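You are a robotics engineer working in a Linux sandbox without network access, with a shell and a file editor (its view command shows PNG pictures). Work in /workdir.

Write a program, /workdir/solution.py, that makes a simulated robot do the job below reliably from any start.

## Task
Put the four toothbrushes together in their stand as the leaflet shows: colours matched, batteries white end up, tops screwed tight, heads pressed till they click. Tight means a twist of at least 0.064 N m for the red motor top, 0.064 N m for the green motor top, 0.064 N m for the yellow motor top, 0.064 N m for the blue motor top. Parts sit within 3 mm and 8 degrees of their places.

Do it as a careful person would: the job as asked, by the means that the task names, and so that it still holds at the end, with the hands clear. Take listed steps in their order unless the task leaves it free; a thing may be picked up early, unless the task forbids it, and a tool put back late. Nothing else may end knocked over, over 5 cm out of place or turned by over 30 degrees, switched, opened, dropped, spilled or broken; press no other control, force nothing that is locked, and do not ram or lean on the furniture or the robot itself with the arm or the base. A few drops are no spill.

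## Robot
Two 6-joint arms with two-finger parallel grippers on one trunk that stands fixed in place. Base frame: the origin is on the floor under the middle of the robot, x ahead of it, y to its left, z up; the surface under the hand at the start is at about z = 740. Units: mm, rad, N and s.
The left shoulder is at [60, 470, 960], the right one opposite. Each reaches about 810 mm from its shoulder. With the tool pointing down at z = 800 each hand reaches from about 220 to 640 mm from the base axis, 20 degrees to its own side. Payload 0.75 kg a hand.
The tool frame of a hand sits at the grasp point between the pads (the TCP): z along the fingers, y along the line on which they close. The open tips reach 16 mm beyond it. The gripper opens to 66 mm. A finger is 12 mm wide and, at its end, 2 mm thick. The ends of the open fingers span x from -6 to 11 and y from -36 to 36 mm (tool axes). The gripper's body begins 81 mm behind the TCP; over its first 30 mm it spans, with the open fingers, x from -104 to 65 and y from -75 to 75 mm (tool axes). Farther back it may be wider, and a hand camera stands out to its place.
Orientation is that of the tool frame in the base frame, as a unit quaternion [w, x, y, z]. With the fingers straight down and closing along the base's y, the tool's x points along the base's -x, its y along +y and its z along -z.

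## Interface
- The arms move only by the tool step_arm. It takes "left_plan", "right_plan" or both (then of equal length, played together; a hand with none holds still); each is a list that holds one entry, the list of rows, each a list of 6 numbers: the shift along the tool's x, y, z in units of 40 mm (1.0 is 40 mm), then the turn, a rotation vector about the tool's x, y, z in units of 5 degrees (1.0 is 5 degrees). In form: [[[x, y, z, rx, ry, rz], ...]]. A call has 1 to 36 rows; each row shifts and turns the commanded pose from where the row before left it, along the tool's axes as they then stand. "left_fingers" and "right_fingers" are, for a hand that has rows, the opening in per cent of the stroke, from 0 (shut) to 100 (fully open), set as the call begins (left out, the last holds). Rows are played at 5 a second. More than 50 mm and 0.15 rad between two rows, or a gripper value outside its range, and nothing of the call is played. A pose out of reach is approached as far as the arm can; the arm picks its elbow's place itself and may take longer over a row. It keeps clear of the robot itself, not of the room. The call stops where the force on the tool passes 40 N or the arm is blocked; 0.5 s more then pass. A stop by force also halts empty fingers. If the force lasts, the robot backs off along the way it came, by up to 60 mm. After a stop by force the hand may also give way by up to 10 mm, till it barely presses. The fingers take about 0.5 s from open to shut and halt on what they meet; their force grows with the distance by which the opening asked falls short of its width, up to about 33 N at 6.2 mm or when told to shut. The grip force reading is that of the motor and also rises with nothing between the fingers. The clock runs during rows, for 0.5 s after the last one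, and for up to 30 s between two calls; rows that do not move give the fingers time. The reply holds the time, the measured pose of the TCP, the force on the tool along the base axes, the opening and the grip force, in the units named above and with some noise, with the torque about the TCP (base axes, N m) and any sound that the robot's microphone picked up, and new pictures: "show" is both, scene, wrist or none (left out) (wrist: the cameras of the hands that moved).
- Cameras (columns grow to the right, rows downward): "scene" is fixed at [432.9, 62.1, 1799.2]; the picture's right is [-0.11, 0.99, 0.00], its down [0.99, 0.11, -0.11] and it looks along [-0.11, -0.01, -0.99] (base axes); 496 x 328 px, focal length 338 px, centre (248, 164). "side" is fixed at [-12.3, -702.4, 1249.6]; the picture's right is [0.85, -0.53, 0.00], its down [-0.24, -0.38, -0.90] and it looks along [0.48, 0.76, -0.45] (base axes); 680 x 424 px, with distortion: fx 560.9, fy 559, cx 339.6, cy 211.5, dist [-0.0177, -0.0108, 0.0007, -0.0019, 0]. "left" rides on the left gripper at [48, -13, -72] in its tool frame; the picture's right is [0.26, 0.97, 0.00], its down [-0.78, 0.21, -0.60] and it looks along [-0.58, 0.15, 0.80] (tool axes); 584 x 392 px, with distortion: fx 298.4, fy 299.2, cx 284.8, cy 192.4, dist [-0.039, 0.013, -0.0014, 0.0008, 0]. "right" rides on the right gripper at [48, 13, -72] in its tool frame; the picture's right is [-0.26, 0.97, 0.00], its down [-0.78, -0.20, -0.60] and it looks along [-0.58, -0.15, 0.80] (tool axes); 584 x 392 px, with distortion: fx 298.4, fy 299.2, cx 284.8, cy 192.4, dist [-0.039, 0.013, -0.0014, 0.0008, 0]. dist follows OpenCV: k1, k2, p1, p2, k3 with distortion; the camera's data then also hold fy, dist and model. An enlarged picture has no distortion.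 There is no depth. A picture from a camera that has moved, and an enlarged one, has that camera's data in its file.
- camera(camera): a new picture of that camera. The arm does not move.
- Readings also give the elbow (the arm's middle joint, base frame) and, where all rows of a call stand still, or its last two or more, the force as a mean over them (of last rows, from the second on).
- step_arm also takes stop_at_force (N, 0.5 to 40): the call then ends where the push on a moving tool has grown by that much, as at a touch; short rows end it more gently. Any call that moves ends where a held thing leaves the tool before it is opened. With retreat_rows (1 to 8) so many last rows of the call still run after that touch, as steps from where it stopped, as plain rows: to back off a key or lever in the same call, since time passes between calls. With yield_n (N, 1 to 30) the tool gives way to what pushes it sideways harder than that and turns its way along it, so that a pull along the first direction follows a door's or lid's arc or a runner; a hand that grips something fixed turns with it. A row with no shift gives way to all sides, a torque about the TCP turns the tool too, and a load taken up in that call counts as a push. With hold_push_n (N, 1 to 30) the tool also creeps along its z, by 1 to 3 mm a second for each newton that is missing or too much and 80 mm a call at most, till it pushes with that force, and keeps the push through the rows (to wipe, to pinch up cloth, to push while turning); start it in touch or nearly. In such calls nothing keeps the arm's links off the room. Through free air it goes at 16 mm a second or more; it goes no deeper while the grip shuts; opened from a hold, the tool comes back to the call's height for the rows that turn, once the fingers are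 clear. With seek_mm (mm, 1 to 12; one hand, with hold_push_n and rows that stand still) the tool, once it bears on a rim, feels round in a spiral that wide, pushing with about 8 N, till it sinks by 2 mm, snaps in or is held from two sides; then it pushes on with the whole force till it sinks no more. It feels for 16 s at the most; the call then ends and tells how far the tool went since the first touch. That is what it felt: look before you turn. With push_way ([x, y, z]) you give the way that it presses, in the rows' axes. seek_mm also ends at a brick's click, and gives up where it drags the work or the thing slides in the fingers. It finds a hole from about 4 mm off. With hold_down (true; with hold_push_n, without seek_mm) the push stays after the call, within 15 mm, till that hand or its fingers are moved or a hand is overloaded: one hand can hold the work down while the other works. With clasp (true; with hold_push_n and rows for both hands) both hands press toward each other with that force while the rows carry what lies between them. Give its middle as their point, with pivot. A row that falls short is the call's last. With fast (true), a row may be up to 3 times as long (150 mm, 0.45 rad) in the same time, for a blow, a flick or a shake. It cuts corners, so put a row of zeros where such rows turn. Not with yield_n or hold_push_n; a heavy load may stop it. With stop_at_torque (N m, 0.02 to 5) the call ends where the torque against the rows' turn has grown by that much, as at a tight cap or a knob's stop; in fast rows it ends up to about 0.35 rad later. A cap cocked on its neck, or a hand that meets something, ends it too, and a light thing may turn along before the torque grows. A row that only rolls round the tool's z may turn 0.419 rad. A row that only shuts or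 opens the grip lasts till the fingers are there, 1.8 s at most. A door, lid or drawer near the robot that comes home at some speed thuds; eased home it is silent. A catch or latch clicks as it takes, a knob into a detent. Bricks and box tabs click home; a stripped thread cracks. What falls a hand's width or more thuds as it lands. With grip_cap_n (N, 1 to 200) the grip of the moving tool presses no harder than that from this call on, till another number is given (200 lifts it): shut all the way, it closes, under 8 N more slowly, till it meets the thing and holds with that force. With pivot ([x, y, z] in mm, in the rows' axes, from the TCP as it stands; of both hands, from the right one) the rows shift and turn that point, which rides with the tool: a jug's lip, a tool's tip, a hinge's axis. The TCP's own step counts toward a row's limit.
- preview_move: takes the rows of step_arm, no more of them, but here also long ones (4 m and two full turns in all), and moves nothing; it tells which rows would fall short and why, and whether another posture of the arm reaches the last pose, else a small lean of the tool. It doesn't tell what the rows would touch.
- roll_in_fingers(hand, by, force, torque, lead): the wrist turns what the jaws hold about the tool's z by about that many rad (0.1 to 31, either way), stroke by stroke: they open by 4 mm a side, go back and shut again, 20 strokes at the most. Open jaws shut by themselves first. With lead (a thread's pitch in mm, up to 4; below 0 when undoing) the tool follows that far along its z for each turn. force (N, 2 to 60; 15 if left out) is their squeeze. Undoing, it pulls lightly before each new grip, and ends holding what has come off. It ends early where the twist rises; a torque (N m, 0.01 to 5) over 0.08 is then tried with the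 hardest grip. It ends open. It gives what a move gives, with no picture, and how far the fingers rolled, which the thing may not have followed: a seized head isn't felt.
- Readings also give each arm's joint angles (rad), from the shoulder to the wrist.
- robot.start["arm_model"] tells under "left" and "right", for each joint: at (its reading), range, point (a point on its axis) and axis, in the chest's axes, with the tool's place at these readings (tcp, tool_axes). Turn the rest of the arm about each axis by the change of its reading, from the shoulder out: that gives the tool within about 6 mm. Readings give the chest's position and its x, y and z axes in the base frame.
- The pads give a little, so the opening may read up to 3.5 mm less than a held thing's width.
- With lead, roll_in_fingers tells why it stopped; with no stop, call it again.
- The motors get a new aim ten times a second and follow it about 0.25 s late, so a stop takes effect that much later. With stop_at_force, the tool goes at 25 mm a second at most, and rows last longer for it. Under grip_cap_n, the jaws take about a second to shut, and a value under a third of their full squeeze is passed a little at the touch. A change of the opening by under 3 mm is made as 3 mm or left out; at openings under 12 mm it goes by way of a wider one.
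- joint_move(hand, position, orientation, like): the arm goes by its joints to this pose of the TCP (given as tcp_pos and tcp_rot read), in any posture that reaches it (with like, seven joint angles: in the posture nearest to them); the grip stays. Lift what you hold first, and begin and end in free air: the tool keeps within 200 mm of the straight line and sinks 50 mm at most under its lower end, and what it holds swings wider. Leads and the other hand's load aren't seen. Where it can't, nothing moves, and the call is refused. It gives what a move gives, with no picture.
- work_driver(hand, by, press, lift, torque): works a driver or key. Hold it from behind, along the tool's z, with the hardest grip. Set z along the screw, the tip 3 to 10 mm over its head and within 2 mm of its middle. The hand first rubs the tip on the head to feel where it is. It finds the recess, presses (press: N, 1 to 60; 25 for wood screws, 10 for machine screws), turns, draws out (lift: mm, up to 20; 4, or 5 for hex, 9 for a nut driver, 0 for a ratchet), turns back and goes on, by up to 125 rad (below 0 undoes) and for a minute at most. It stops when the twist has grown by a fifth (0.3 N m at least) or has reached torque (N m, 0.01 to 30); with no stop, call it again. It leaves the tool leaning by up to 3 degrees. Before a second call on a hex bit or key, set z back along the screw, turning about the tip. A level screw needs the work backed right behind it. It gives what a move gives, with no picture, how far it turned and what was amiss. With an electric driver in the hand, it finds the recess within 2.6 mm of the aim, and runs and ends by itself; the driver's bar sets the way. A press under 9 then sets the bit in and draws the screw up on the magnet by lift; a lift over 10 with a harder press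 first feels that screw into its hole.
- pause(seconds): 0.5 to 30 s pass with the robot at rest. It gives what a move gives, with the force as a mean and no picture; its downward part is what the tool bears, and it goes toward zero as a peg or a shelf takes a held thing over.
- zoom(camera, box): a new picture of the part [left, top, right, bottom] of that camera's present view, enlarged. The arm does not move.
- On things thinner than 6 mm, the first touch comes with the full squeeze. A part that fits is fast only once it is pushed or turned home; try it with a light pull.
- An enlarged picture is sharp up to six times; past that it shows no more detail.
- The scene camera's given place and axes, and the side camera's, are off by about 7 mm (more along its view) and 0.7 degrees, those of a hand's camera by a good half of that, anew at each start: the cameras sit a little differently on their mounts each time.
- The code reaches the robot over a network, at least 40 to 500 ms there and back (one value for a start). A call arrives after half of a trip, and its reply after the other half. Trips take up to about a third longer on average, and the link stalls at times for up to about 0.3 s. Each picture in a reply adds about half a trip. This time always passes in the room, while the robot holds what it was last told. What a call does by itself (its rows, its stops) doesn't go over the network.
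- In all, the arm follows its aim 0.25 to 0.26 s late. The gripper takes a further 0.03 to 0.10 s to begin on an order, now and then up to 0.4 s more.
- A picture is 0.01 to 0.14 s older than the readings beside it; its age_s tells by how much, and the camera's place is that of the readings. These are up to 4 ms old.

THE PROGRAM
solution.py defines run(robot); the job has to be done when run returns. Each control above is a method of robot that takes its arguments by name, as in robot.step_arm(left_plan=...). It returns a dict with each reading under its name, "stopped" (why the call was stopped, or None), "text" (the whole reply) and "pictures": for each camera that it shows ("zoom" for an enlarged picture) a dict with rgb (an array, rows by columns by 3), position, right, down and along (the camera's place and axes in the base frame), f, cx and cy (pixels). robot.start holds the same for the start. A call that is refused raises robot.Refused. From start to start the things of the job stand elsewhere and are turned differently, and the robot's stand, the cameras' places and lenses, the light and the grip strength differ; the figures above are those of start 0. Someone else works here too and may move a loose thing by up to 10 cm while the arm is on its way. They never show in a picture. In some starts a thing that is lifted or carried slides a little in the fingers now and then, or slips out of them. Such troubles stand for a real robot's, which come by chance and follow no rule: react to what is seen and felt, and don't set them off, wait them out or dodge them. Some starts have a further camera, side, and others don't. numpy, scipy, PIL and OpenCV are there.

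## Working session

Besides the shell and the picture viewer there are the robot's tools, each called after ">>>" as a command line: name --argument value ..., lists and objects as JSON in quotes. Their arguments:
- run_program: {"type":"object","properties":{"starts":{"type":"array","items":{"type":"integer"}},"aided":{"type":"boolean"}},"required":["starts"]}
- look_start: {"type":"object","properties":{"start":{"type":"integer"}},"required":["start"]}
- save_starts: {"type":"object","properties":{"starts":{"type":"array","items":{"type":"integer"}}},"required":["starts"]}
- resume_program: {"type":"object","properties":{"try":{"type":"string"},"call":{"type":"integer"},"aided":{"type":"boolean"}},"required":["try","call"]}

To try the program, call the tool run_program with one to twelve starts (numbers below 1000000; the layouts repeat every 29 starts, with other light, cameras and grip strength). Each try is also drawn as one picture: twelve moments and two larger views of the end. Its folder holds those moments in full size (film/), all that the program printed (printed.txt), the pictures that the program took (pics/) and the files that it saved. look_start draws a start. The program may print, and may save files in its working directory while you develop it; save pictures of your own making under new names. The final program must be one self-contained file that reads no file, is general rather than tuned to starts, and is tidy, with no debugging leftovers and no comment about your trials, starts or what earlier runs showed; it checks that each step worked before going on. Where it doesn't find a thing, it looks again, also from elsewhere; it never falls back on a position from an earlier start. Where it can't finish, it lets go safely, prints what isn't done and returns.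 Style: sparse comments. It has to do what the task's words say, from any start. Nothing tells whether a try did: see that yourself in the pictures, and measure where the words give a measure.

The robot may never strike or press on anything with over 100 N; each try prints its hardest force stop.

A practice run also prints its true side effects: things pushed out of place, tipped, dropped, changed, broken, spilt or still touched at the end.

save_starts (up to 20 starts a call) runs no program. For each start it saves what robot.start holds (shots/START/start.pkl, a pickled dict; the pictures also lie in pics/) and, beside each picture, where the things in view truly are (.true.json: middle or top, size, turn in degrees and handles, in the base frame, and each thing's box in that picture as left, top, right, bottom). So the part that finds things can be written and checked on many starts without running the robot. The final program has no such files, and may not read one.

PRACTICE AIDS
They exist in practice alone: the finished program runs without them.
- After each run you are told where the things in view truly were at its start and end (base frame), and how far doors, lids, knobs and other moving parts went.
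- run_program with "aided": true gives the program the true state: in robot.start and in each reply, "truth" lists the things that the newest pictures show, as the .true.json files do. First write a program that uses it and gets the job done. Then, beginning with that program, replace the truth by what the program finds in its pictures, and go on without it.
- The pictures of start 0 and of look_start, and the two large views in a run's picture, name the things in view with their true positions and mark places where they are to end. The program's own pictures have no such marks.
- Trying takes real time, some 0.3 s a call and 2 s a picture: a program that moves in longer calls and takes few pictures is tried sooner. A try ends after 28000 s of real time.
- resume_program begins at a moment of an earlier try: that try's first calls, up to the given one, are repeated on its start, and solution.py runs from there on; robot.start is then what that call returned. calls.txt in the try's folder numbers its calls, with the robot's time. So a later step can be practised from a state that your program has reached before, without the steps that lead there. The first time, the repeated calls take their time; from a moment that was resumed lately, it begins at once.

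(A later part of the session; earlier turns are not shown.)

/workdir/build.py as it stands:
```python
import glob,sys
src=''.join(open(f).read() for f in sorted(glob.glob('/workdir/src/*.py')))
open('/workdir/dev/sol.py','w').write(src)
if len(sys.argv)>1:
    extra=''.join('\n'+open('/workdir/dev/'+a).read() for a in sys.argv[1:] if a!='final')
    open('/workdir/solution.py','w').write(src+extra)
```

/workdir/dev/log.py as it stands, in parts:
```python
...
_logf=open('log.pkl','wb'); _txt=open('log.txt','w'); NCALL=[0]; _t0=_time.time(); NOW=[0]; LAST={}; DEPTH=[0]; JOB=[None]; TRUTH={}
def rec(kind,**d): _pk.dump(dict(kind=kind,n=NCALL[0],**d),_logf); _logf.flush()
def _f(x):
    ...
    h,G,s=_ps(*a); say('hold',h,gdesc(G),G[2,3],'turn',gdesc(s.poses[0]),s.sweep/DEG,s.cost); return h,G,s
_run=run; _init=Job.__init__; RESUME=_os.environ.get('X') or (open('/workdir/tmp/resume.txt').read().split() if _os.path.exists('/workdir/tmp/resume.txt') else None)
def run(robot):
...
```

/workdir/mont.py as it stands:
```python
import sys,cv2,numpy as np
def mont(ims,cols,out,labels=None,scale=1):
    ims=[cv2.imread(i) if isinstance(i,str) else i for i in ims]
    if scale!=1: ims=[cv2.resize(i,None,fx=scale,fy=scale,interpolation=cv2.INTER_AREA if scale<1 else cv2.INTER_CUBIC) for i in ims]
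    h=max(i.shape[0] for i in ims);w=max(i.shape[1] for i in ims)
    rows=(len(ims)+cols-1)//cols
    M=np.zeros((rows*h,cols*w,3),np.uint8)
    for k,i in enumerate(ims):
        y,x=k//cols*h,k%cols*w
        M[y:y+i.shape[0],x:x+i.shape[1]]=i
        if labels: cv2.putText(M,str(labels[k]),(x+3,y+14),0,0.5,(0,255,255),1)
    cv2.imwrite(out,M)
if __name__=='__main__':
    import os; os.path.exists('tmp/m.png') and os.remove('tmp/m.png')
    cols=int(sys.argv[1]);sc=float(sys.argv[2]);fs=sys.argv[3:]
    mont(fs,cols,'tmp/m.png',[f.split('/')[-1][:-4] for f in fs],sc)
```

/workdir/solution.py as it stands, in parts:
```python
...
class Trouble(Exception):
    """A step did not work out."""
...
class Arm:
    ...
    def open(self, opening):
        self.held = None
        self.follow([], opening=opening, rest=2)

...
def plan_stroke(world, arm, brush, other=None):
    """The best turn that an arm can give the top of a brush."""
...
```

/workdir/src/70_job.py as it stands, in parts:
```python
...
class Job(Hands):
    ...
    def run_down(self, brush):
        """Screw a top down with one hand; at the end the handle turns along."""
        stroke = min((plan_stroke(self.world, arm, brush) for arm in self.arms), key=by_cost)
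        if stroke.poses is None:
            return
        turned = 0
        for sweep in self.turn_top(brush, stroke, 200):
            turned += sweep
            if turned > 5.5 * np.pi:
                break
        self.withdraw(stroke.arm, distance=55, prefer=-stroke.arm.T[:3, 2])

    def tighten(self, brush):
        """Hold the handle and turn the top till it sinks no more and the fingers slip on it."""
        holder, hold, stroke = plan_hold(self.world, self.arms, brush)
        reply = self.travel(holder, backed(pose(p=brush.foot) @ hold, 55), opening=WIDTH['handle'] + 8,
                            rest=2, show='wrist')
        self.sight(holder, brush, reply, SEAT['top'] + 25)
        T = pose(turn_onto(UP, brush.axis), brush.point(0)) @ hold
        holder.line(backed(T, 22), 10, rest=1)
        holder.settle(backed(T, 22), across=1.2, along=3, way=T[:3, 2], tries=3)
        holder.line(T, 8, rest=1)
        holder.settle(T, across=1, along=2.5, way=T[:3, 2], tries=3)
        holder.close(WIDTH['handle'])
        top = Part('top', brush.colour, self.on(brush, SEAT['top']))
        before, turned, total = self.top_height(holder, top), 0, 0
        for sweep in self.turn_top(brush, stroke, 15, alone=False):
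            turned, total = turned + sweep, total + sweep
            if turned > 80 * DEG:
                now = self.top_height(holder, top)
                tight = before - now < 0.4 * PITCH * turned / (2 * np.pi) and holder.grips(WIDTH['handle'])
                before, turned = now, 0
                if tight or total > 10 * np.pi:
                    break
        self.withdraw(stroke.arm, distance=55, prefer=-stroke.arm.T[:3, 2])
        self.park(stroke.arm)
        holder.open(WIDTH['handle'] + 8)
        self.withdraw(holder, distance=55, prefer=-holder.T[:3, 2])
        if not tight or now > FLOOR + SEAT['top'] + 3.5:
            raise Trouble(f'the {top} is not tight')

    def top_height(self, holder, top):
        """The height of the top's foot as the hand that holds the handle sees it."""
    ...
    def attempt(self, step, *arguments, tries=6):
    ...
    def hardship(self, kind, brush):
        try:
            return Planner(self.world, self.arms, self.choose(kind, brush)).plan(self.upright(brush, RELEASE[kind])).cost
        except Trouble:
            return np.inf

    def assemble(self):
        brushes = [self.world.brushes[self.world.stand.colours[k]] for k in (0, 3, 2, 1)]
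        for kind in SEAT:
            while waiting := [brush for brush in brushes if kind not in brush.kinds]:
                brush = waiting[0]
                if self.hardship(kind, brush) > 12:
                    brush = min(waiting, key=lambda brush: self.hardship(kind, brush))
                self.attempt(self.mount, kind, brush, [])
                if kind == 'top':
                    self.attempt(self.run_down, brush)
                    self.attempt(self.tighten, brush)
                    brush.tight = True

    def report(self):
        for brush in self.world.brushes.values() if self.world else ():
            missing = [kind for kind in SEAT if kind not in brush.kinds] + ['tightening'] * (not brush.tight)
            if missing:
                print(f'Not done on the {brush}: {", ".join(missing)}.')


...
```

```bash
cd /workdir && cat src/40_arm.py src/45_eyes.py
```

```text
# ---------------------------------------------------------------- arms

UPPER_ARM, FOREARM, HAND = np.array([59.55, 0, 300]), 300.0, 199.744
TOOL = rot_y(np.pi / 2)
DOWN = rot_y(np.pi)
STROKE = 66.0
JOINTS = [0, 1, 3, 4, 5, 6]
# calibration: shift of the base, joint offsets, sag of the joints per N m, camera mount
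SPREAD = np.r_[[12, 12, 6], np.array([2, 1, 1, 4, 2, 3]) * DEG,
               np.array([1e-3, 0.04, 0.08, 0.5, 0.5, 0.5]) * DEG, [4, 4, 6], [0.45 * DEG] * 3]
SOFTNESS = 1e-3 / np.array([200, 270, 450, 150, 300, 20])
SLACK = certainty([0.3, 0.3, 0.3, 0.07, 0.07, 0.07])


class Link:
    """The robot and its latest readings."""

    def __init__(self, robot):
        self.robot, self.readings = robot, robot.start

    def call(self, control, **arguments):
        try:
            reply = getattr(self.robot, control)(**arguments)
        except self.robot.Refused as refusal:
            raise Trouble(f'{control} was refused: {refusal}') from None
        if 'left_tcp_pos' in reply:
            self.readings = reply
        return reply


class Arm:
    """An arm with its calibration. q are true joint angles, read and command those of the motors."""

    def __init__(self, link, side):
        self.link, self.side, self.sign = link, side, 1 if side == 'right' else -1
        start = link.readings
        model = start['arm_model'][side]
        self.shoulder = np.add(start['chest position'], model['point'][1]).round()
        self.low, self.high = np.array(model['range'])[JOINTS].T
        self.mount = inv(self.read_pose()) @ camera_pose(start['pictures'][side])
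        self.fix, self.spread = np.zeros(len(SPREAD)), np.diag(SPREAD ** 2)
        self.sightings = []
        self.opening, self.held, self.hold, self.nudge = STROKE, None, None, np.zeros(3)
        self.refresh()
        self.command = self.read

    def reading(self, name):
        return self.link.readings[f'{self.side}_{name}']

    def read_pose(self):
        return pose(Rotation.from_quat(np.roll(self.reading('tcp_rot'), -1)).as_matrix(),
                    self.reading('tcp_pos'))

    def chain(self, q):
        """The tool's pose, a point on each joint's axis, and the axes."""
        s = self.sign
        R1 = rot_z(s * q[0])
        elbow = self.shoulder + R1 @ rot_y(q[1]) @ UPPER_ARM
        R3 = R1 @ rot_y(q[1] + q[2] - np.pi / 2)
        wrist = elbow + FOREARM * R3[:, 0]
        R5 = R3 @ rot_x(s * q[3]) @ rot_y(q[4])
        T = pose(R5 @ rot_x(s * q[5]) @ TOOL, wrist + HAND * R5[:, 0])
        return (T, np.array([self.shoulder, self.shoulder, elbow, wrist, wrist, wrist]),
                np.array([s * UP, R1[:, 1], R1[:, 1], s * R3[:, 0], R5[:, 1], s * R5[:, 0]]))

    def jacobian(self, q, about):
        _, points, axes = self.chain(q)
        return np.vstack([np.cross(axes, about - self.base - points).T, axes.T])

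    def weight(self, q):
        """Roughly the torque of gravity at each joint."""
        T, points, axes = self.chain(q)
        moment = np.zeros((6, 3))
        for mass, centre, joints in ((0.8, 0.3 * points[1] + 0.7 * points[2], 2),
                                     (0.8, points[2:4].mean(0), 3),
                                     (0.9, apply(T, [-8, 0, -105]), 6)):
            moment[:joints] += mass * (centre - points[:joints])
        return 0.00981 * (moment[:, 0] * axes[:, 1] - moment[:, 1] * axes[:, 0])

    def error(self, q):
        return self.fix[3:9] + self.fix[9:15] * self.weight(q)

    @property
    def base(self):
        return self.fix[:3] + self.nudge

    def tool(self, q):
        return shifted(self.chain(q)[0], self.base)

    @property
    def camera(self):
        """The camera's pose in the tool's axes."""
        return self.mount @ pose(exp_rot(self.fix[18:]), self.fix[15:18])

    def solve_all(self, T):
        """Joint angles for poses of the tool, and the room that they leave to every limit."""
        x, y, z = np.moveaxis(T[..., :3, 3] - self.base - HAND * T[..., :3, 2] - self.shoulder, -1, 0)
        a, r = norm(UPPER_ARM), np.hypot(x, y)
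        d = np.hypot(r, z)
        lean = np.arctan2(r, z) - np.arccos(np.clip((a * a + d * d - FOREARM ** 2) / (2 * a * d), -1, 1))
        heading, pitch = np.arctan2(y, x), np.arctan2(a * np.cos(lean) - z, r - a * np.sin(lean))
        M = np.swapaxes(rot_z(heading) @ rot_y(pitch), -1, -2) @ T[..., :3, :3] @ TOOL.T
        q2, s = lean - np.arctan2(UPPER_ARM[0], UPPER_ARM[2]), self.sign
        q = np.stack([s * heading, q2, pitch + np.pi / 2 - q2, s * np.arctan2(M[..., 1, 0], -M[..., 2, 0]),
                      np.arccos(np.clip(M[..., 0, 0], -1, 1)), s * np.arctan2(M[..., 0, 1], M[..., 0, 2])], -1)
        motors = q - self.fix[3:9]
        room = np.minimum(motors - self.low, self.high - motors).min(-1)
        return q, np.min([room, (a + FOREARM - 1 - d) / 100, (r - 110) / 200, (q[..., 4] - 0.2) / 2], 0)

    def solve(self, T, margin=0.05):
        q, room = self.solve_all(T)
        return q if room > margin else None

    def refresh(self):
        """Take in the readings; the tool's pose adds digits to the joint angles."""
        q, T = np.array(self.reading('joint angles'))[JOINTS], self.read_pose()
        model = self.chain(q)[0]
        scale = np.array([10] * 3 + [1600] * 3)
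        J = self.jacobian(q, model[:3, 3] + self.base) * scale[:, None]
        self.read = q + np.linalg.solve(J.T @ J + np.eye(6) * 1e7,
                                        J.T @ (twist(model, T, model[:3, 3]) * scale))
        self.q = self.read + self.error(self.read)
        self.T = self.tool(self.q)
        if self.held:
            self.held.T = self.T @ self.hold

    def balls(self, opening=0):
        """The hand and what it holds, in the tool's axes."""
        hand = hand_balls(max(self.reading('gripper_width'), opening), self.sign)
        return np.vstack([hand, self.held.balls(self.hold)]) if self.held else hand

    def aim(self, target, distance, R, down=-0.25):
        """The pose with these axes from which the camera sees the target ahead of the fingers."""
        C = self.camera
        return pose(R, target - R @ (distance * C[:3, :3] @ unit([0, down, 1]) + C[:3, 3]))

    def correct(self, shift):
        """Take the hand to lie this far from where it was thought to be, until it travels on."""
        self.nudge = self.nudge + shift
        self.refresh()

    def camera_at(self, read):
        """The camera's true pose at these motor angles and its change with the calibration."""
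        q = read + self.error(read)
        T = self.tool(q) @ self.camera
        J = self.jacobian(q, T[:3, 3])
        return T, np.hstack([np.eye(6, 3), J, J * self.weight(read), np.kron(np.eye(2), T[:3, :3])])

    def learn(self, read, T, H, g):
        """Add a sighting of the stand and fit the calibration to all of them."""
        slack = H @ np.linalg.inv(H + SLACK)
        self.sightings.append((read, T, H - slack @ H, g - slack @ g))
        self.nudge = np.zeros(3)
        for _ in range(4 if len(self.sightings) < 10 else 1):
            A, b = np.diag(SPREAD ** -2.0), -self.fix / SPREAD ** 2
            for read, T, H, g in self.sightings:
                model, J = self.camera_at(read)
                off = twist(T, model, T[:3, 3])
                trust = 1 if len(self.sightings) < 10 else 1 / (1 + off @ H @ off / 60)
                A, b = A + trust * J.T @ H @ J, b + trust * J.T @ (g - H @ off)
            self.spread = np.linalg.inv(A)
            self.fix = self.fix + self.spread @ b
        self.refresh()

    def play_band(self, q):
        """How far friction leaves the motors from their command when they turn up, and down."""
        load = self.weight(q)[1]
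        return (np.array([-2, -1.3 * load, -5.5, -2, 0.5, -3]) * 1e-3,
                np.array([2, 3.9 * load, 2.5, 2, 4, 3]) * 1e-3)

    def follow(self, path, opening=None, rest=0, **options):
        """Go through true joint angles, one to a row, with commands that take up the friction."""
        at, lag, last = self.read, self.read - self.command, np.zeros(6)
        commands = [self.command]
        for q in path:
            want = q - self.error(q)
            moves = np.abs(want - at) > 8e-4
            rising, falling = self.play_band(q)
            lag = np.where(moves, np.where(want > at, rising, falling), lag)
            last = np.where(moves, np.sign(want - at), last)
            at = np.where(moves, want, at)
            commands.append(at - lag)
        reply = self.play(commands + commands[-1:] * rest, opening, **options)
        if path and 'hold_push_n' not in options:
            now = np.clip(self.read - self.command, *self.play_band(self.q))
            self.command = self.read - np.where(last == 0, now, lag)
        return reply

    def play(self, commands, opening=None, show=None, **options):
        """Send a chain of motor commands, of which the first is the present one."""
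        rows, A = [], self.chain(commands[0])[0]
        for a, b in zip(commands, commands[1:]):
            D = inv(A) @ self.chain(b)[0]
            count = int(max(norm(D[:3, 3]) / 44, norm(log_rot(D[:3, :3])) / 0.135)) + 1
            for k in range(1, count + 1):
                B = self.chain(a + (b - a) * k / count)[0]
                D, A = inv(A) @ B, B
                rows.append(np.r_[D[:3, 3] / 40, log_rot(D[:3, :3]) / (5 * DEG)].tolist())
        if opening is not None:
            self.opening = float(np.clip(opening, 0, STROKE))
            options[f'{self.side}_fingers'] = 100 * self.opening / STROKE
        rows = rows or [[0.0] * 6]
        while rows:
            batch, rows = rows[:36], rows[36:]
            if show and not rows:
                options['show'] = show
            reply = self.link.call('step_arm', **{f'{self.side}_plan': [batch]}, **options)
            if reply['stopped']:
                break
        self.refresh()
        self.command = commands[-1]
        if reply['stopped'] or 'hold_push_n' in options:
            self.command = self.read - np.clip(self.read - self.command, *self.play_band(self.q))
        if reply['stopped'] and 'hold_push_n' not in options:
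            raise Trouble(reply['stopped'])
        return reply

    def straight(self, T, step=20, start=None):
        """Joint angles along the straight way to a pose, or None."""
        A = self.T if start is None else start
        d = twist(A, T, A[:3, 3])
        count = int(max(norm(d[:3]) / step, norm(d[3:]) / 0.1)) + 1
        path = [self.solve(twisted(A, d * k / count, A[:3, 3]), 0) for k in range(count + 1)]
        if any(q is None for q in path) or np.abs(np.diff(path, axis=0)).max() > 0.6:
            return None
        return path[1:]

    def swing(self, q, start=None):
        """Joint angles along an even turn of all joints, easing out at the end."""
        q0 = self.q if start is None else start
        poses = [self.chain(q0 + (q - q0) * t)[0] for t in np.linspace(0, 1, 7)]
        steps = np.array([twist(a, b, a[:3, 3]) for a, b in zip(poses, poses[1:])])
        count = int(6 * max(norm(steps[:, :3]).max() / 40, norm(steps[:, 3:]).max() / 0.13)) + 1
        return [q0 + (q - q0) * t for t in np.r_[1:count, count - 0.3, count] / count]

    def line(self, T, step=20, **options):
        path = self.straight(T, step)
        if path is None:
            raise Trouble('the straight way is out of reach')
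        return self.follow(path, **options)

    def settle(self, T, point=(0, 0, 0), across=0.5, along=1.5, way=UP, tries=6):
        """Correct until a point that rides with the tool lies where the pose T has it."""
        for attempt in range(tries + 1):
            at = apply(self.T, point)
            off = twist(self.T, T, at)
            ahead = off[:3] @ way
            miss = norm(off[:3] - ahead * way)
            if (miss < across and abs(ahead) < along and norm(off[3:]) < DEG) or attempt == tries:
                return miss
            W = certainty([across / 2, across / 2, along / 2, 0.4, 0.4, 0.6], turn_onto(UP, way))
            J = self.jacobian(self.q, at)
            effort = np.array([1 / 4, 1 / 2, 1 / 4, 1 / 4, 1 / 4, 1 / 8]) * 1e3
            step = np.linalg.solve(J.T @ W @ J + np.diag(effort ** 2) / 4, J.T @ W @ off)
            self.follow([self.q + step], rest=1)

    def close(self, width, force=200):
        self.follow([], opening=0, rest=3, grip_cap_n=force)
        if not self.grips(width):
            raise Trouble('the fingers did not close on the part')

    def grips(self, width):
        return -3.5 < self.reading('gripper_width') - width < 1.5

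    def open(self, opening):
        self.held = None
        self.follow([], opening=opening, rest=2)

    def bear_down(self, force, path=(), rest=0, **options):
        """Keep pushing straight down, through a path or at rest."""
        return self.follow(path, rest=rest, hold_push_n=force, push_way=(-self.T[2, :3]).tolist(), **options)

    def press(self, forces):
        """Press straight down with one force after the other, till it clicks; then ease off."""
        start, trim = self.T, np.zeros(6)
        J = self.jacobian(self.q, start[:3, 3])
        lag = np.where(J[2] < 0, *self.play_band(self.q))
        for force in forces:
            T = shifted(start, (self.T[2, 3] - start[2, 3]) * UP)
            q = self.solve_all(T)[0]
            reply = self.play([self.command] + [q - self.error(q) - lag - force * SOFTNESS * J[2] + trim] * 3)
            trim += 0.7 * np.linalg.solve(J, twist(self.T, T, T[:3, 3]) * [1, 1, 0, 1, 1, 1])
            clicked = any(word in reply['text'] for word in ('click', 'snap'))
            if clicked:
                break
        self.play([self.command] + [self.read - lag] * 2)
        return clicked


# ---------------------------------------------------------------- looking

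class Eyes:
    """Takes pictures and finds out from where they were taken."""

    def __init__(self, link):
        self.link, self.stand = link, None
        self.gains = {name: np.ones(3) for name in link.readings['pictures']}

    def fixed_views(self, name):
        """Enlarged views of the table from a fixed camera. The first call also finds the stand."""
        picture = self.link.call('camera', camera=name)['pictures'][name]
        whole = View(picture, self.gains[name])
        middle = self.enlarge(name, whole, np.array([[x, y, MAT] for x in (300, 560) for y in (-220, 320)]))
        stand = find_stand(middle)
        if stand is None:
            raise Trouble(f'the {name} camera does not show the stand')
        self.stand, self.gains[name] = self.stand or stand, middle.gains
        whole = View(picture, middle.gains)
        whole.T = self.stand.T @ inv(stand.T) @ middle.T @ inv(middle.given) @ whole.given
        tiles = [apply(self.stand.T, [[x + i, y + j, MAT + 20] for i in (-125, 125) for j in (-160, 160)])
                 for x, y in ((-80, -300), (-80, 0), (-80, 300), (130, -300), (130, 300))]
        return [self.enlarge(name, whole, tile) for tile in tiles]

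    def plain_view(self, arm, picture):
        """A hand camera's picture at the pose that the calibration gives, with the fingers masked."""
        view = View(picture, self.gains[arm.side])
        view.T = arm.camera
        for side in (-1, 1):
            view.paint(view.hidden, finger_corners(arm.reading('gripper_width'), side))
        grow = np.ones((int(view.f / (60 if len(arm.sightings) > 5 else 10)) | 1,) * 2, np.uint8)
        dark = cv2.dilate((view.rgb.max(2) < 0.2).astype(np.uint8), np.ones((5, 5), np.uint8))
        view.hidden = cv2.dilate(view.hidden, grow) & dark | cv2.erode(view.hidden, grow)
        view.T, view.doubt = arm.camera_at(arm.read)[0], 3
        return view

    def hand_view(self, arm, picture, parts):
        """The same, placed by the stand where that is in sight, which also improves the calibration."""
        view, J = self.plain_view(arm, picture), arm.camera_at(arm.read)[1]
        doubt = J @ arm.spread @ J.T + np.linalg.inv(SLACK)
        blur = np.sqrt(np.trace(doubt[3:, 3:]))
        fingers = view.hidden.copy()
        for part in parts:
            part.paint(view, view.hidden, 2)
        if blur > 0.6 * DEG:
            aim_roughly(view, self.stand)
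            doubt = np.linalg.inv(certainty([15, 15, 15, 4, 4, 4]))
        found = locate(view, self.stand, np.linalg.inv(doubt * 4), view.f * min(0.033, 8 * blur))
        if found:
            if not arm.sightings:
                view.balance(self.stand.grey(view))
                self.gains[arm.side] = view.gains
            arm.learn(arm.read, view.T, *found)
            arm.correct((view.T @ inv(arm.camera) - arm.T)[:3, 3])
        else:
            view.T = arm.camera_at(arm.read)[0]
        view.hidden, view.located, view.doubt = fingers, bool(found), 1 if found else 3
        return view

    def window(self, view, X, least=6):
        """The box in a view that shows the points X, enlarged six times at the most."""
        uv = view.project(X)
        half = view.size / 2 * np.clip((np.ptp(uv, axis=0) / view.size).max(), 1 / least, 1)
        middle = np.clip((uv.min(0) + uv.max(0)) / 2, half, view.size - half)
        return [int(round(x)) for x in np.r_[middle - half, middle + half]]

    def enlarge(self, name, view, X, least=6):
        picture = self.link.call('zoom', camera=name, box=self.window(view, X, least))['pictures']['zoom']
        close = View(picture, self.gains[name])
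        close.T = view.T @ inv(view.given) @ close.given
        close.turn = inv(view.given) @ close.given
        close.doubt, close.located = view.doubt, view.located
        rays = np.insert((np.indices(close.size).T - close.centre) / close.f, 2, 1, -1)
        close.hidden = view.at(view.hidden, view.project(apply(close.T, 100 * rays)))
        return close
```

```bash
cd /workdir && cat src/30_parts.py src/55_plans.py; cat dev/util.py
```

```text
# ---------------------------------------------------------------- parts

class Solid:
    """A body of revolution about z: rows of height, radius and the colour up to the next row."""

    def __init__(self, rows, T=np.eye(4), bore=None):
        self.s, self.r = np.array([row[:2] for row in rows], float).T
        self.colours = [row[2] for row in rows[:-1]]
        self.T, self.bore = T, bore

    def distance(self, T, X):
        """Roughly the signed distance from the surface, where T is the pose of the whole part."""
        L = apply(inv(T @ self.T), X)
        s, r = L[..., 2], np.hypot(L[..., 0], L[..., 1])
        d = np.inf
        for s0, s1, r0, r1 in zip(self.s, self.s[1:], self.r, self.r[1:]):
            if s1 > s0:
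                a, b = r - np.interp(s, (s0, s1), (r0, r1)), np.maximum(s0 - s, s - s1)
                d = np.minimum(d, np.hypot(np.maximum(a, 0), np.maximum(b, 0))
                               + np.minimum(np.maximum(a, b), 0))
        return d

    def slices(self, T):
        T = T @ self.T
        rims = [circle(apply(T, [0, 0, s]), r, T[:3, :3], 16)[0] for s, r in zip(self.s, self.r)]
        return [np.vstack(pair) for pair in zip(rims, rims[1:])]

    def balls(self):
        s = np.linspace(self.s[0], self.s[-1], int((self.s[-1] - self.s[0]) / 6) + 3)[1:-1]
        r = np.minimum(np.interp(s, self.s, self.r), np.minimum(s - self.s[0], self.s[-1] - s))
        rims = [circle(self.s[k] * UP, self.r[k] - 1, count=8)[0] for k in (0, -1)]
        return np.c_[apply(self.T, np.vstack([np.outer(s, UP), *rims])), np.r_[r, np.ones(16)]]

    def surface(self):
        out = circle(0, 1, count=8)[0]
        count = int((self.s[-1] - self.s[0]) / 9) + 2
        rings = [(s, np.interp(s, self.s, self.r), out, self.colours[np.searchsorted(self.s, s) - 1])
                 for s in self.s[0] + (np.arange(count) + 0.5) / count * (self.s[-1] - self.s[0])]
        if self.r[-1] < 9:
            rings += [(self.s[k], 0.7 * self.r[k], 0 * out + way, self.colours[k]) for k, way in ((0, -UP), (-1, UP))]
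        X, normals, names = map(np.concatenate, zip(*[(s * UP + r * out, n, [c] * 8) for s, r, n, c in rings if c]))
        return apply(self.T, X), normals @ self.T[:3, :3].T, names

    def outline(self, T, eye, colour, spacing):
        """The edges that are seen from the eye: outer outline, borders of colours, bore."""
        T = T @ self.T
        p, a = T[:3, 3], T[:3, 2]
        h = (eye - p) @ a
        e1 = unit(eye - p - h * a + 1e-6)
        e2, rho = np.cross(a, e1), (eye - p) @ e1
        axes = np.c_[e1, e2, a]
        names = [colour if c == 'own' else c for c in self.colours]
        normals = unit(np.c_[np.diff(self.s), -np.diff(self.r)])
        normals = np.vstack([[0, -1], normals, [0, 1]])
        names = [names[0]] + names + [names[-1]]
        outer, inner = [], []
        for k, (s, r) in enumerate(zip(self.s, self.r)):
            X, along, out = circle(p + s * a, r, axes, int(2 * np.pi * r / spacing) + 6)
            (r0, s0), (r1, s1) = normals[k:k + 2]
            below = r0 * (rho * out @ e1 - r) + s0 * (h - s) > 0
            above = r1 * (rho * out @ e1 - r) + s1 * (h - s) > 0
            way = out * (r0 + r1) + a * (s0 + s1)
            for shown, name in ((below & ~above, names[k]), (above & ~below, names[k + 1])):
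                outer.append((X[shown], along[shown], way[shown], name))
            for name, other, sign in ((names[k], names[k + 1], 1), (names[k + 1], names[k], -1)):
                if name in HUES and other == 'light':
                    front = dot(out, unit(eye - X)) > 0.15
                    inner.append((X[front], along[front], sign * a, name))
            if k + 1 < len(self.s) and r1 > 0.5:
                t = np.linspace(0, 1, int((self.s[k + 1] - s) / spacing) + 3)[1:-1, None]
                ss, rr = s + t * (self.s[k + 1] - s), r + t * (self.r[k + 1] - r)
                c = (r - s1 * (h - s) / r1) / rho
                for sign in (1, -1) if abs(c) < 1 else ():
                    out = c * e1 + sign * np.sqrt(1 - c * c) * e2
                    outer.append((p + ss * a + rr * out, r1 * a - s1 * out, r1 * out + s1 * a,
                                  names[k + 1]))
        for s, r, sign in self.bore or ():
            if sign * (h - s) > 0.3 * rho:
                inner.append((*circle(p + s * a, r, axes, 16), 'dark'))
        return outer, inner


DISC = pose(rot_y(-np.pi / 2), (0, 0, 62))
SHAPES = {
    'handle': [Solid([(0, 12.87, 'own'), (70, 12.87, 'own'), (70, 10, 'own'), (80, 9.8)],
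                     bore=[(80, 8.15, 1)])],
    'battery': [Solid([(0, 7, 'own'), (40.6, 7.08, 'light'), (40.7, 7.27, 'light'), (49, 7.27)])],
    'top': [Solid([(0, 12.95, 'own'), (4, 13.15, 'light'), (10, 13.3, 'light'), (16.8, 13.2, 'own'),
                   (18, 12.95, 'own'), (40, 12.95, 'own'), (56.2, 9.4, 'own'), (56.2, 2, ''), (80, 2)])],
    'ring': [Solid([(0, 8.4, 'own'), (8.8, 8.4)], bore=[(0, 2.6, -1), (8.8, 2.6, 1)])],
    'head': [Solid([(0, 7, 'light'), (19.5, 7.05, 'light'), (44, 3.7, 'light'), (57, 3.6)]),
             Solid([(-3.4, 6.65, 'light'), (3, 6.6, 'cyan'), (3.1, 6.05, 'cyan'), (10, 6.05)], DISC)]}
LENGTH = {'handle': 80, 'battery': 50, 'top': 80, 'ring': 8.8, 'head': 69}
WIDTH = {'handle': 25.8, 'battery': 14.2, 'top': 26, 'ring': 16.8, 'head': 14.1}
# heights on a brush: where a part's foot enters, where the part is let go and where it ends
ENTRY = {'handle': 28, 'battery': 80, 'top': 80, 'ring': 150, 'head': 150}
RELEASE = {'handle': 0, 'battery': 56, 'top': 76, 'ring': 131, 'head': 134}
SEAT = {'handle': 0, 'battery': 38, 'top': 70, 'ring': 126.2, 'head': 134}
PITCH = 2.0
TABLE, MAT, DECK, FLOOR = 740.0, 750.0, 786.0, 758.0


class Part:
    """A loose part. Its z runs from its foot upward as assembled; bristles point along -x."""

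    def __init__(self, kind, colour, T):
        self.kind, self.colour, self.T = kind, colour, T
        self.solids, self.length = SHAPES[kind], LENGTH[kind]
        self.covered = -np.inf

    def __str__(self):
        return self.kind if self.kind in ('battery', 'head') else f'{self.colour} {self.kind}'

    @property
    def axis(self):
        return self.T[:3, 2]

    @property
    def middle(self):
        return self.point(self.length / 2)

    def point(self, s):
        return self.T[:3, 3] + s * self.T[:3, 2]

    def distance(self, X):
        return np.min([solid.distance(self.T, X) for solid in self.solids], 0)

    def balls(self, T):
        return placed(T, np.vstack([solid.balls() for solid in self.solids]))

    def hull(self):
        return np.vstack([X for solid in self.solids for X in solid.slices(self.T)])

    def surface(self):
        """Points on the surface in the part's own axes, their normals and their colours."""
        X, normals, names = map(np.concatenate, zip(*[solid.surface() for solid in self.solids]))
        return X, normals, np.where(names == 'own', self.colour, names)

    def paint(self, view, mask, grow=0):
        for solid in self.solids:
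            for X in solid.slices(self.T):
                view.paint(mask, X, grow)

    def edges(self, view):
        spacing = max(1.2, 3 * view.depth(self.middle) / view.f)
        outlines = [s.outline(self.T, view.eye, self.colour, spacing) for s in self.solids]
        outer = [piece for o in outlines for piece in o[0]]
        edges = Edges(outer + [piece for o in outlines for piece in o[1]])
        beside = edges.X + 0.4 * edges.normals(view.eye)
        ray = unit(beside - view.eye)
        run = np.linspace(-1, 1, 41) * np.abs(np.linspace(-1, 1, 41)) * self.length
        hit = self.distance(beside[:, None] + run[:, None] * ray[:, None]) < 0
        is_outer = np.arange(len(beside)) < sum(len(piece[0]) for piece in outer)
        covered = np.where(is_outer, hit.any(1), hit[:, run < -3].any(1))
        return edges.keep(~covered & (edges.name != '') & (edges.X[:, 2] > self.covered))


class Brush(Part):
    """What stands in one hole of the stand so far."""

    def __init__(self, colour, foot):
        self.kind, self.colour, self.T, self.foot = 'brush', colour, pose(p=foot), foot
        self.solids, self.length, self.covered = [], 0, DECK + 1
        self.kinds, self.tight = [], False

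    def add(self, kind):
        lift = pose(p=SEAT[kind] * UP)
        for solid in map(copy, SHAPES[kind]):
            solid.T = lift @ solid.T
            self.solids.append(solid)
        self.length = max(self.length, SEAT[kind] + LENGTH[kind])
        self.kinds.append(kind)


def fit_part(part, views, prior, reaches=(4, 2.5, 1.5, 0.8, 0.5), others=()):
    """Move a part onto its outlines in the views; prior is the information about its present pose.
    Each of several views may be a little off. Gives the share of the edges seen in their place."""
    start, masks = part.T, [np.zeros_like(view.hidden) for view in views]
    for view, mask in zip(views, masks):
        for other in others:
            nearer = norm(other.middle - view.eye) < norm(part.middle - view.eye)
            if other is not part and (nearer or other.colour == part.colour):
                other.paint(view, mask, 2)
    slips = np.zeros((len(views), 3))
    for reach in reaches:
        T, about = part.T, part.middle
        H, g = prior.copy(), prior @ twist(T, start, about)
        agree, expected, sums = 0, 6, []
        for view, mask, slip in zip(views, masks, slips):
            scale = view.f / max(view.depth(about), 25)
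            pixels = np.clip(reach * scale, 2, 40)
            part.T = shifted(T, slip)
            edges = part.edges(view)
            edges.keep(view.at(mask, view.project(edges.X)) == 0)
            offset, J, count = edges.search(view, pixels, about)
            weight = robust(offset, pixels / 2) * 2
            Hv, gv = J.T @ (J * weight[:, None]), J.T @ (weight * (offset + J[:, :3] @ slip))
            slack = np.linalg.inv(Hv[:3, :3] + np.eye(3) / view.doubt ** 2) * (len(views) > 1)
            H, g = H + Hv - Hv[:, :3] @ slack @ Hv[:3], g + gv - Hv[:, :3] @ slack @ gv[:3]
            sums.append((slack, Hv[:3], gv[:3]))
            agree, expected = agree + (np.abs(offset) < max(1.2, 0.5 * scale)).sum(), expected + count
        step = np.linalg.solve(H, g)
        part.T, slips = twisted(T, step, about), [slack @ (gv - Hv @ step) for slack, Hv, gv in sums]
    return agree / expected


# ---------------------------------------------------------------- planning

AMPLE = 25.0
TILTS, SPINS = np.arange(-170, 181, 10) * DEG, np.arange(0, 360, 10) * DEG
# grips: height on the part's axis, how far the finger tips reach past it, spare opening, cost
GRIPS = {'handle': [(58, 10, 10, 0), (58, 6, 10, 0.5), (46, 9, 10, 0.6), (56, 3, 6, 2), (26, 5, 7, 2)],
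         'battery': [(36, 6, 10, 0), (35, 3.5, 10, 0.4), (34, 2, 6, 1.5), (20, 3, 7, 2)],
         'top': [(30, 10, 10, 0), (30, 6, 10, 0.5), (37, 7, 8, 1), (30, 3, 6, 2), (11, 4, 6, 2.5)],
         'ring': [(4.4, 5, 10, 0), (4.4, 2.8, 10, 0), (5.2, 1.8, 10, 0.3), (6.2, 0.8, 10, 0.8), (6.2, 1, 5, 2)],
         'head': [(17, 7, 10, 0), (16, 3.5, 10, 0.6), (17, 5, 6, 1.5)]}
# straight moves at a grasp: back along the fingers, and up
PICKING = [(0, 0), (15, 0), (35, 0), (65, 0), (0, 20), (0, 45)]
PLACING = [(0, 0), (0, 20), (0, 45), (0, 70)]


def tool_axes(heading, tilt):
    return rot_z(heading) @ rot_y(-tilt) @ DOWN


def grasp(height, depth, heading, tilt):
    """The tool's pose in the axes of a part."""
    R = tool_axes(heading, tilt)
    return pose(R, np.multiply.outer(height, UP) + (np.asarray(depth)[..., None] - 16) * R[..., 2])


def backed(T, back, up=0):
    return shifted(T, up * UP - back * T[..., :3, 2])


def grasps(kind):
    """All grasps of a part by grip, tilt and spin, their openings and what they cost in themselves."""
    height, depth, spare, cost = np.array(GRIPS[kind]).T[..., None, None]
    G = grasp(height, depth, SPINS, TILTS[:, None])
    cost = cost + np.zeros(G.shape[:3])
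    if kind == 'head':
        on_bristles = (np.abs(np.sin(SPINS)) > 0.52) & (np.abs(TILTS)[:, None] < 55 * DEG)
        cost += np.where(on_bristles, np.inf, 2 * np.sin(SPINS) ** 2)
    return G, WIDTH[kind] + spare.ravel(), cost


class World:
    """Everything that stands on the table."""

    def __init__(self, stand):
        self.stand, self.parts, self.leaflet, self.cloths = stand, [], None, None
        self.brushes = {c: Brush(c, stand.hole(c, FLOOR)) for c in stand.colours}

    def things(self, *without):
        return [t for t in self.parts + list(self.brushes.values()) if t.solids and t not in without]

    def room(self, T, balls, skip=(), other=None, ground=True):
        """The room that balls leave as they ride with each of the poses T. other are more balls."""
        X, r = apply(T, balls[:, :3]), balls[:, 3]
        room = np.full(X.shape[:-1], AMPLE)
        if ground and len(X):
            room = np.minimum(room, (self.stand.distance(X) - r) * np.where(r < 4.5, 8, 1))
        if self.leaflet and len(X):
            soft = self.cloths.distance(X) - r
            room = np.min([room, self.leaflet.distance(X) - r + 2, 4 + np.maximum(soft, soft / 6)], 0)
        low, high = X.min((0, 1), initial=np.inf), X.max((0, 1), initial=-np.inf)
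        for thing in self.things(*skip):
            middle, reach = thing.middle, thing.length / 2 + 8 + AMPLE
            if norm(middle - np.clip(middle, low, high)) < reach + r.max():
                near = norm(X - middle) < reach + r
                steady = 2 * (abs(thing.axis[2]) < 0.5)
                room[near] = np.minimum(room[near], thing.distance(X[near]) - (near * r)[near] + steady)
        for ball in () if other is None else other:
            if norm(ball[:3] - np.clip(ball[:3], low, high)) < AMPLE + ball[3] + r.max():
                room = np.minimum(room, norm(X - ball[:3]) - r - ball[3] - 3)
        return room.min(-1)

    def cost(self, arm, T, opening, moves, skip=(), other=None):
        """How awkward tool poses are for an arm, with the straight moves that start at them."""
        shape, T = T.shape[:-2], T.reshape(-1, 4, 4)
        cost, balls = np.full(len(T), np.inf), hand_balls(opening, arm.sign)
        q, slack = arm.solve_all(T)
        good = np.flatnonzero((slack > 0.08) & (T[:, 2, 2] < 0.4))
        room = np.full(len(T), AMPLE)
        for move in moves:
            moved = backed(T[good], *move)
            there, spare = arm.solve_all(moved)
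            room[good] = np.minimum(room[good], self.room(moved, balls, skip, other))
            good = good[(spare > 0.03) & (np.abs(there - q[good]).max(-1) < 1) & (room[good] > -1.5)]
        tight = 8 / np.maximum(room[good], 1.5) + 4 * np.maximum(1.5 - room[good], 0)
        cost[good] = (tight + 0.12 / np.minimum(slack[good], 0.5) + 0.15 * np.abs(q[good, 3])
                      + 0.05 * np.abs(q[good, 5]) + 1 + T[good, 2, 2])
        return cost.reshape(shape)


# an arm takes a part with one grasp; at the goal, the same grasp may have another spin
Move = namedtuple('Move', 'cost arm take give opening goal final')
# an arm turns a top clockwise through these tool poses, given in the axes of the brush
Stroke = namedtuple('Stroke', 'cost arm poses sweep')


class Planner:
    """Plans how a part gets to a goal, if need be by way of a place where the grip is changed."""

    def __init__(self, world, arms, part, avoid=()):
        self.world, self.arms, self.part = world, arms, part
        self.G, self.openings, self.own = grasps(part.kind)
        for G in avoid:
            self.own = self.own + 3 * (norm(self.G[..., :3, 2] - G[:3, 2]) < 0.3)

    def costs(self, arm, T, moves):
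        return np.array([self.world.cost(arm, T @ G, opening, moves, [self.part])
                         for G, opening in zip(self.G, self.openings)])

    def taking(self, arm):
        """Of grasps that are equally good, the one nearest to the present posture is better."""
        way = np.abs(arm.solve_all(self.part.T @ self.G)[0] - arm.q).max(-1)
        return self.costs(arm, self.part.T, PICKING) + np.minimum(way, 0.6)

    def seating(self, arm, goal):
        """Grasps are better from above, and where the camera sees the part's foot."""
        foot = apply(inv(self.G @ arm.camera), np.zeros(3))
        return (self.costs(arm, goal, PLACING) + (TILTS[:, None] / 1.1) ** 2
                + ramp(-foot[..., 1] / np.maximum(foot[..., 2], 1), 0.4, 0.6))

    def pair(self, arm, taking, giving, goal):
        if self.part.kind == 'head':
            total = taking + giving + self.own
            take = give = np.unravel_index(total.argmin(), total.shape)
        else:
            total = (taking + self.own).min(-1) + giving.min(-1)
            grip = np.unravel_index(total.argmin(), total.shape)
            take, give = (*grip, (taking + self.own)[grip].argmin()), (*grip, giving[grip].argmin())
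        return Move(total.min(), arm, self.G[take], self.G[give], self.openings[take[0]], goal, True)

    def rest_poses(self):
        """Poses on free spots of the mat and the table where the part could be set down."""
        stand, part = self.world.stand, self.part
        spots = grid((290, 520), (-400, 400), 10)
        spots[:, 2] = stand.ground(spots)
        rim = circle(0, part.length / 2 + 12, count=12)[0]
        spots = spots[(np.ptp(stand.ground(spots[:, None] + rim), axis=1) == 0) & (spots[:, 2] < DECK)]
        free = np.min([stand.distance(spots + 70 * UP), self.world.cloths.distance(spots)]
                      + [thing.distance(spots + 10 * UP) for thing in self.world.things(part)], 0)
        score = (np.minimum(free, 90) + 8 * np.minimum(stand.distance(spots[:, None] + rim + 9 * UP).min(1), 9)
                 - 0.05 * norm(spots - part.middle) - 0.2 * np.abs(spots[:, 0] - 380) + 2 * (spots[:, 2] - TABLE))
        lying = rot_z(np.arange(0, 360, 45) * DEG) @ rot_y(np.pi / 2)
        hull = Part(part.kind, part.colour, np.eye(4)).hull() - part.length / 2 * UP
        for _ in range(4):
            spot = spots[score.argmax()]
            score[norm(spots - spot) < 130] -= 1000
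            for R in [np.eye(3), *lying]:
                yield pose(R, spot - (hull @ R[2]).min() * UP - part.length / 2 * R[:, 2])

    def plan(self, goal):
        takings = {arm: self.taking(arm) for arm in self.arms}
        seatings = {arm: self.seating(arm, goal) for arm in self.arms}
        best = min((self.pair(arm, takings[arm], seatings[arm], goal) for arm in self.arms), key=by_cost)
        least = min((cost + self.own).min() for cost in takings.values()) + 7
        for count, T in enumerate(self.rest_poses()):
            if best.cost < least + count / 3:
                break
            there = {arm: self.costs(arm, T, PICKING) for arm in self.arms}
            first = min((self.pair(arm, takings[arm], there[arm], T) for arm in self.arms), key=by_cost)
            then = min(self.pair(arm, there[arm], seatings[arm], goal).cost for arm in self.arms)
            first = first._replace(cost=first.cost + min(then, 50) + 0.5 * (T[2, 2] < 0.5), final=False)
            best = min(best, first, key=by_cost)
        if best.cost == np.inf:
            raise Trouble(f'there is no way to take the {self.part}')
        return best


def by_cost(option):
    return option.cost


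def plan_stroke(world, arm, brush, other=None):
    """The best turn that an arm can give the top of a brush."""
    headings, tilts = np.arange(0, -360, -5) * DEG, np.arange(-30, 91, 6) * DEG
    G = grasp(SEAT['top'] + 33, 9, headings, tilts[:, None])
    T = pose(p=brush.foot) @ G
    costs = world.cost(arm, T, WIDTH['top'] + 10, [(0, 0), (25, 0), (60, 0)], [brush], other)
    best = Stroke(np.inf, arm, None, 0)
    for poses, cost, q in zip(G, costs, arm.solve_all(T)[0]):
        cost = np.where(np.abs(q - np.roll(q, 1, 0)).max(1) < 0.45, cost, np.inf)
        for count in (4, 6, 9, 13, 19, 25, 31, 37, 46, 56, 61):
            spans = (np.arange(len(cost))[:, None] + np.arange(count)) % len(cost)
            total = cost[spans].max(1) + (2 if other is not None else 7) * 20 / (count - 1)
            if total.min() < best.cost:
                best = Stroke(total.min(), arm, poses[spans[total.argmin()]], (count - 1) * 5 * DEG)
    return best


def plan_hold(world, arms, brush):
    """The arm and the grasp with which to hold a handle, and the stroke of the other arm."""
    headings, tilts = np.arange(0, 360, 5) * DEG, np.arange(60, 91, 5) * DEG
    G = grasp(np.array([46, 52, 58])[:, None, None], 6, headings, tilts[:, None]).reshape(-1, 4, 4)
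    T, best = pose(p=brush.foot) @ G, (np.inf,)
    for holder, turner in (arms, arms[::-1]):
        costs = world.cost(holder, T, WIDTH['handle'] + 8, [(0, 0), (25, 0), (55, 0)], [brush])
        for _ in range(8):
            k = costs.argmin()
            if costs[k] + 2 < best[0]:
                stroke = plan_stroke(world, turner, brush, placed(T[k], hand_balls(WIDTH['handle'], holder.sign)))
                if costs[k] + stroke.cost < best[0]:
                    best = (costs[k] + stroke.cost, holder, G[k], stroke)
            costs[norm(G[:, :3, 2] - G[k, :3, 2]) < 0.15] += 3
    if len(best) == 1:
        raise Trouble(f'the two hands do not fit round the {brush}')
    return best[1:]
import sys,json,glob,pickle,os; sys.path.insert(0,'/workdir'); sys.path.insert(0,'/workdir/dev')
from sol import *
import sol
from mont import mont
np.set_printoptions(precision=2,suppress=True,linewidth=170)
def loadpic(f):
    p=json.load(open(f[:-4]+'.json')); p['rgb']=cv2.imread(f)[:,:,::-1].copy(); return p
def canvas(v,k=1): return cv2.resize(np.clip(v.rgb[:,:,::-1]*255,0,255).astype(np.uint8),None,fx=k,fy=k,interpolation=cv2.INTER_CUBIC)
def dots(im,v,X,col=(255,0,255),k=1):
    for u in v.project(X[v.depth(X)>5]): cv2.circle(im,tuple(np.round(((u+.5)*k-.5)*8).astype(int)),5,col,-1,cv2.LINE_AA,3)
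    return im
def load(run):
    out=[]
    with open(run+'/log.pkl','rb') as f:
        while True:
            try: out.append(pickle.load(f))
            except (EOFError,pickle.UnpicklingError): return out

def logview(run,x):
    v=View(loadpic(run+'/'+x['file']),x['gains']); v.T=x['T']
    if 'hidden' in x: v.hidden=x['hidden']
    return v
def showfit(v,parts,k=1):
    im=canvas(v,k)
    for p in parts: dots(im,v,p.edges(v).X,k=k)
    return im
```

```bash
cd /workdir && python3 - <<'E'
s=open('dev/log.py').read()
s=s.replace("def rec(kind,**d):","""import types as _ty
_m=_ty.ModuleType('sol'); _sys.modules['sol']=_m
for _k,_v in list(globals().items()):
    if isinstance(_v,type) and _v.__module__==__name__: _v.__module__='sol'; setattr(_m,_k,_v)
def rec(kind,**d):""",1)
s=s.replace("RESUME=_os.environ.get('X') or (open","RESUME=(open")
open('dev/log.py','w').write(s)
s=open('src/70_job.py').read()
s=s.replace("""            while waiting := [brush for brush in brushes if kind not in brush.kinds]:
                brush = waiting[0]
                if self.hardship(kind, brush) > 12:
                    brush = min(waiting, key=lambda brush: self.hardship(kind, brush))
                self.attempt(self.mount, kind, brush, [])
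                if kind == 'top':
                    self.attempt(self.run_down, brush)
                    self.attempt(self.tighten, brush)
                    brush.tight = True
""","""            while waiting := [brush for brush in brushes if kind not in brush.kinds or brush.slack]:
                brush = max(waiting, key=lambda brush: brush.slack)
                if brush.slack:
                    self.attempt(self.run_down if brush.slack > 1 else self.tighten, brush)
                    continue
                if self.hardship(kind, brush) > 12:
                    brush = min(waiting, key=lambda brush: self.hardship(kind, brush))
                self.attempt(self.mount, kind, brush, [])
""")
s=s.replace("""        stroke = min((plan_stroke(self.world, arm, brush) for arm in self.arms), key=by_cost)
        if stroke.poses is None:
            return
""","""        stroke = min((plan_stroke(self.world, arm, brush) for arm in self.arms), key=by_cost)
        brush.slack = 1
        if stroke.poses is None:
            return
""")
s=s.replace("""            raise Trouble(f'the {top} is not tight')
""","""            raise Trouble(f'the {top} is not tight')
        brush.slack = 0
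""")
s=s.replace("['tightening'] * (not brush.tight)","['tightening'] * bool(brush.slack)")
open('src/70_job.py','w').write(s)
s=open('src/30_parts.py').read()
s=s.replace("self.kinds, self.tight = [], False","self.kinds, self.slack = [], 0")
s=s.replace("""        self.kinds.append(kind)
""","""        self.kinds.append(kind)
        self.slack = 2 * (kind == 'top')
""")
open('src/30_parts.py','w').write(s)
E
python3 build.py log.py && rm -f tmp/resume.txt && python3 -c "import ast;ast.parse(open('solution.py').read())"
```

```text
(no output)
```

>>> run_program --starts '[5,0]' --aided true

```text
start 5: the program ran to its end; ended at 1622 s after 632 calls; force stops 0; side effects: tb top blue on the floor; picture: runs/027_start5/film.png
truly, at the start (base frame, mm): red brush handle middle [455.0, 293.0, 790.0], turned -90.0 degrees; purple battery middle [390.0, 351.0, 775.0], turned 71.0 degrees; red name ring middle [329.0, 187.0, 754.0], turned 79.0 degrees; green brush handle middle [584.0, 336.0, 780.0], turned 56.0 degrees; purple battery middle [355.0, 275.0, 775.0], turned -173.0 degrees; green name ring middle [290.0, 342.0, 744.0], turned 89.0 degrees; yellow brush handle middle [568.0, -181.0, 780.0], turned -109.0 degrees; purple battery middle [338.0, -2.0, 775.0], turned -130.0 degrees; yellow name ring middle [413.0, -185.0, 754.0], turned -3.0 degrees; blue brush handle middle [594.0, -229.0, 780.0], turned 161.0 degrees; purple battery middle [421.0, -230.0, 775.0], turned 78.0 degrees; blue name ring middle [398.0, -278.0, 744.0], turned -32.0 degrees; red motor top middle [486.0, 422.0, 753.0], turned 89.0 degrees; white brush head middle [513.0, 233.0, 784.0], turned -90.0 degrees; green motor top middle [455.0, 233.0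, 790.0], turned -90.0 degrees; white brush head middle [513.0, 293.0, 784.0], turned -90.0 degrees
truly, at the end (base frame, mm): red brush handle middle [433.0, 150.0, 798.0], turned -102.0 degrees; purple battery middle [432.0, 150.0, 821.0], turned 77.0 degrees; red name ring middle [329.0, 187.0, 754.0], turned 79.0 degrees; green brush handle middle [433.0, 88.0, 798.0], turned 168.0 degrees; purple battery middle [433.0, 87.0, 821.0], turned 55.0 degrees; green name ring middle [290.0, 342.0, 744.0], turned 89.0 degrees; yellow brush handle middle [434.0, 27.0, 798.0], turned -11.0 degrees; purple battery middle [434.0, 27.0, 821.0], turned -139.0 degrees; yellow name ring middle [413.0, -185.0, 754.0], turned -4.0 degrees; blue brush handle middle [433.0, -36.0, 798.0], turned 122.0 degrees; purple battery middle [434.0, -36.0, 821.0], turned -27.0 degrees; blue name ring middle [398.0, -278.0, 744.0], turned -32.0 degrees; red motor top middle [486.0, 422.0, 753.0], turned 89.0 degrees; white brush head middle [514.0, 233.0, 784.0], turned -90.0 degrees; green motor top middle [455.0, 233.0, 790.0], turned -90.0 degrees; white brush head middle [514.0, 293.0, 784.0], turned -90.0 degrees
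[77] Trying again: no grasp of the red handle was settled on.
[135] Trying again: the green handle is not in its place.
[161] Trying again: the green handle is not where it was.
[435] Trying again: the blue top is not in its place.
[458] Trying again: the blue top is not where it was.
[481] Trying again: the blue top is not where it was.
[505] Trying again: the blue top is not where it was.
[569] Trying again: no top for the blue brush is to be found.
[632] Giving up: no top for the blue brush is to be found.
[632] Stopped: a step failed every time.
[632] Not done on the blue brush: top, ring, head.
[632] Not done on the yellow brush: top, ring, head.
[632] Not done on the green brush: top, ring, head.
[632] Not done on the red brush: top, ring, head.

start 0: the program ran to its end; ended at 958 s after 369 calls; force stops 0; side effects: none; picture: runs/027_start0/film.png
truly, at the start (base frame, mm): red brush handle middle [608.0, 299.0, 780.0], turned 82.0 degrees; purple battery middle [399.0, 305.0, 775.0], turned 27.0 degrees; red name ring middle [344.0, 148.0, 754.0], turned -23.0 degrees; green brush handle middle [510.0, 325.0, 790.0], turned -52.0 degrees; purple battery middle [350.0, 21.0, 775.0], turned 140.0 degrees; green name ring middle [347.0, 319.0, 754.0], turned 96.0 degrees; yellow brush handle middle [451.0, -252.0, 790.0], turned 2.0 degrees; purple battery middle [407.0, -212.0, 775.0], turned 81.0 degrees; yellow name ring middle [308.0, -177.0, 754.0], turned 86.0 degrees; blue brush handle middle [589.0, -293.0, 780.0], turned -51.0 degrees; purple battery middle [315.0, 66.0, 775.0], turned -60.0 degrees; blue name ring middle [345.0, -204.0, 754.0], turned 136.0 degrees; red motor top middle [540.0, 276.0, 763.0], turned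 -84.0 degrees; white brush head middle [513.0, 183.0, 784.0], turned -90.0 degrees; green motor top middle [624.0, 259.0, 753.0], turned 42.0 degrees; white brush head middle [513.0, 243.0, 784.0], turned -90.0 degrees
truly, at the end (base frame, mm): red brush handle middle [433.0, 101.0, 798.0], turned 66.0 degrees; purple battery middle [399.0, 305.0, 775.0], turned 27.0 degrees; green brush handle middle [435.0, 40.0, 798.0], turned -176.0 degrees; purple battery middle [350.0, 21.0, 775.0], turned 140.0 degrees; green name ring middle [347.0, 319.0, 754.0], turned 96.0 degrees; yellow brush handle middle [434.0, -23.0, 798.0], turned 126.0 degrees; purple battery middle [407.0, -212.0, 775.0], turned 81.0 degrees; yellow name ring middle [308.0, -177.0, 754.0], turned 86.0 degrees; blue brush handle middle [435.0, -84.0, 798.0], turned -119.0 degrees; blue name ring middle [345.0, -204.0, 754.0], turned 136.0 degrees; red motor top middle [538.0, 276.0, 763.0], turned -171.0 degrees; white brush head middle [514.0, 183.0, 784.0], turned -90.0 degrees; green motor top middle [624.0, 259.0, 753.0], turned 43.0 degrees; white brush head middle [514.0, 243.0, 784.0], turned -90.0 degrees; yellow motor top middle [539.0, -267.0, 763.0], turned -38.0 degrees; white brush head middle [514.0, -167.0, 784.0], turned -90.0 degrees
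[115] Trying again: the blue handle does not go in.
[230] Trying again: the yellow handle has slipped.
[296] Trying again: the yellow handle is not in its place.
[326] Trying again: the fingers did not close on the part.
[340] Trying again: the fingers did not close on the part.
[354] Trying again: the fingers did not close on the part.
[366] Giving up: the fingers did not close on the part.
[368] Stopped: a step failed every time.
[368] Not done on the blue brush: battery, top, ring, head.
[368] Not done on the yellow brush: handle, battery, top, ring, head.
[368] Not done on the green brush: battery, top, ring, head.
[368] Not done on the red brush: battery, top, ring, head.
```

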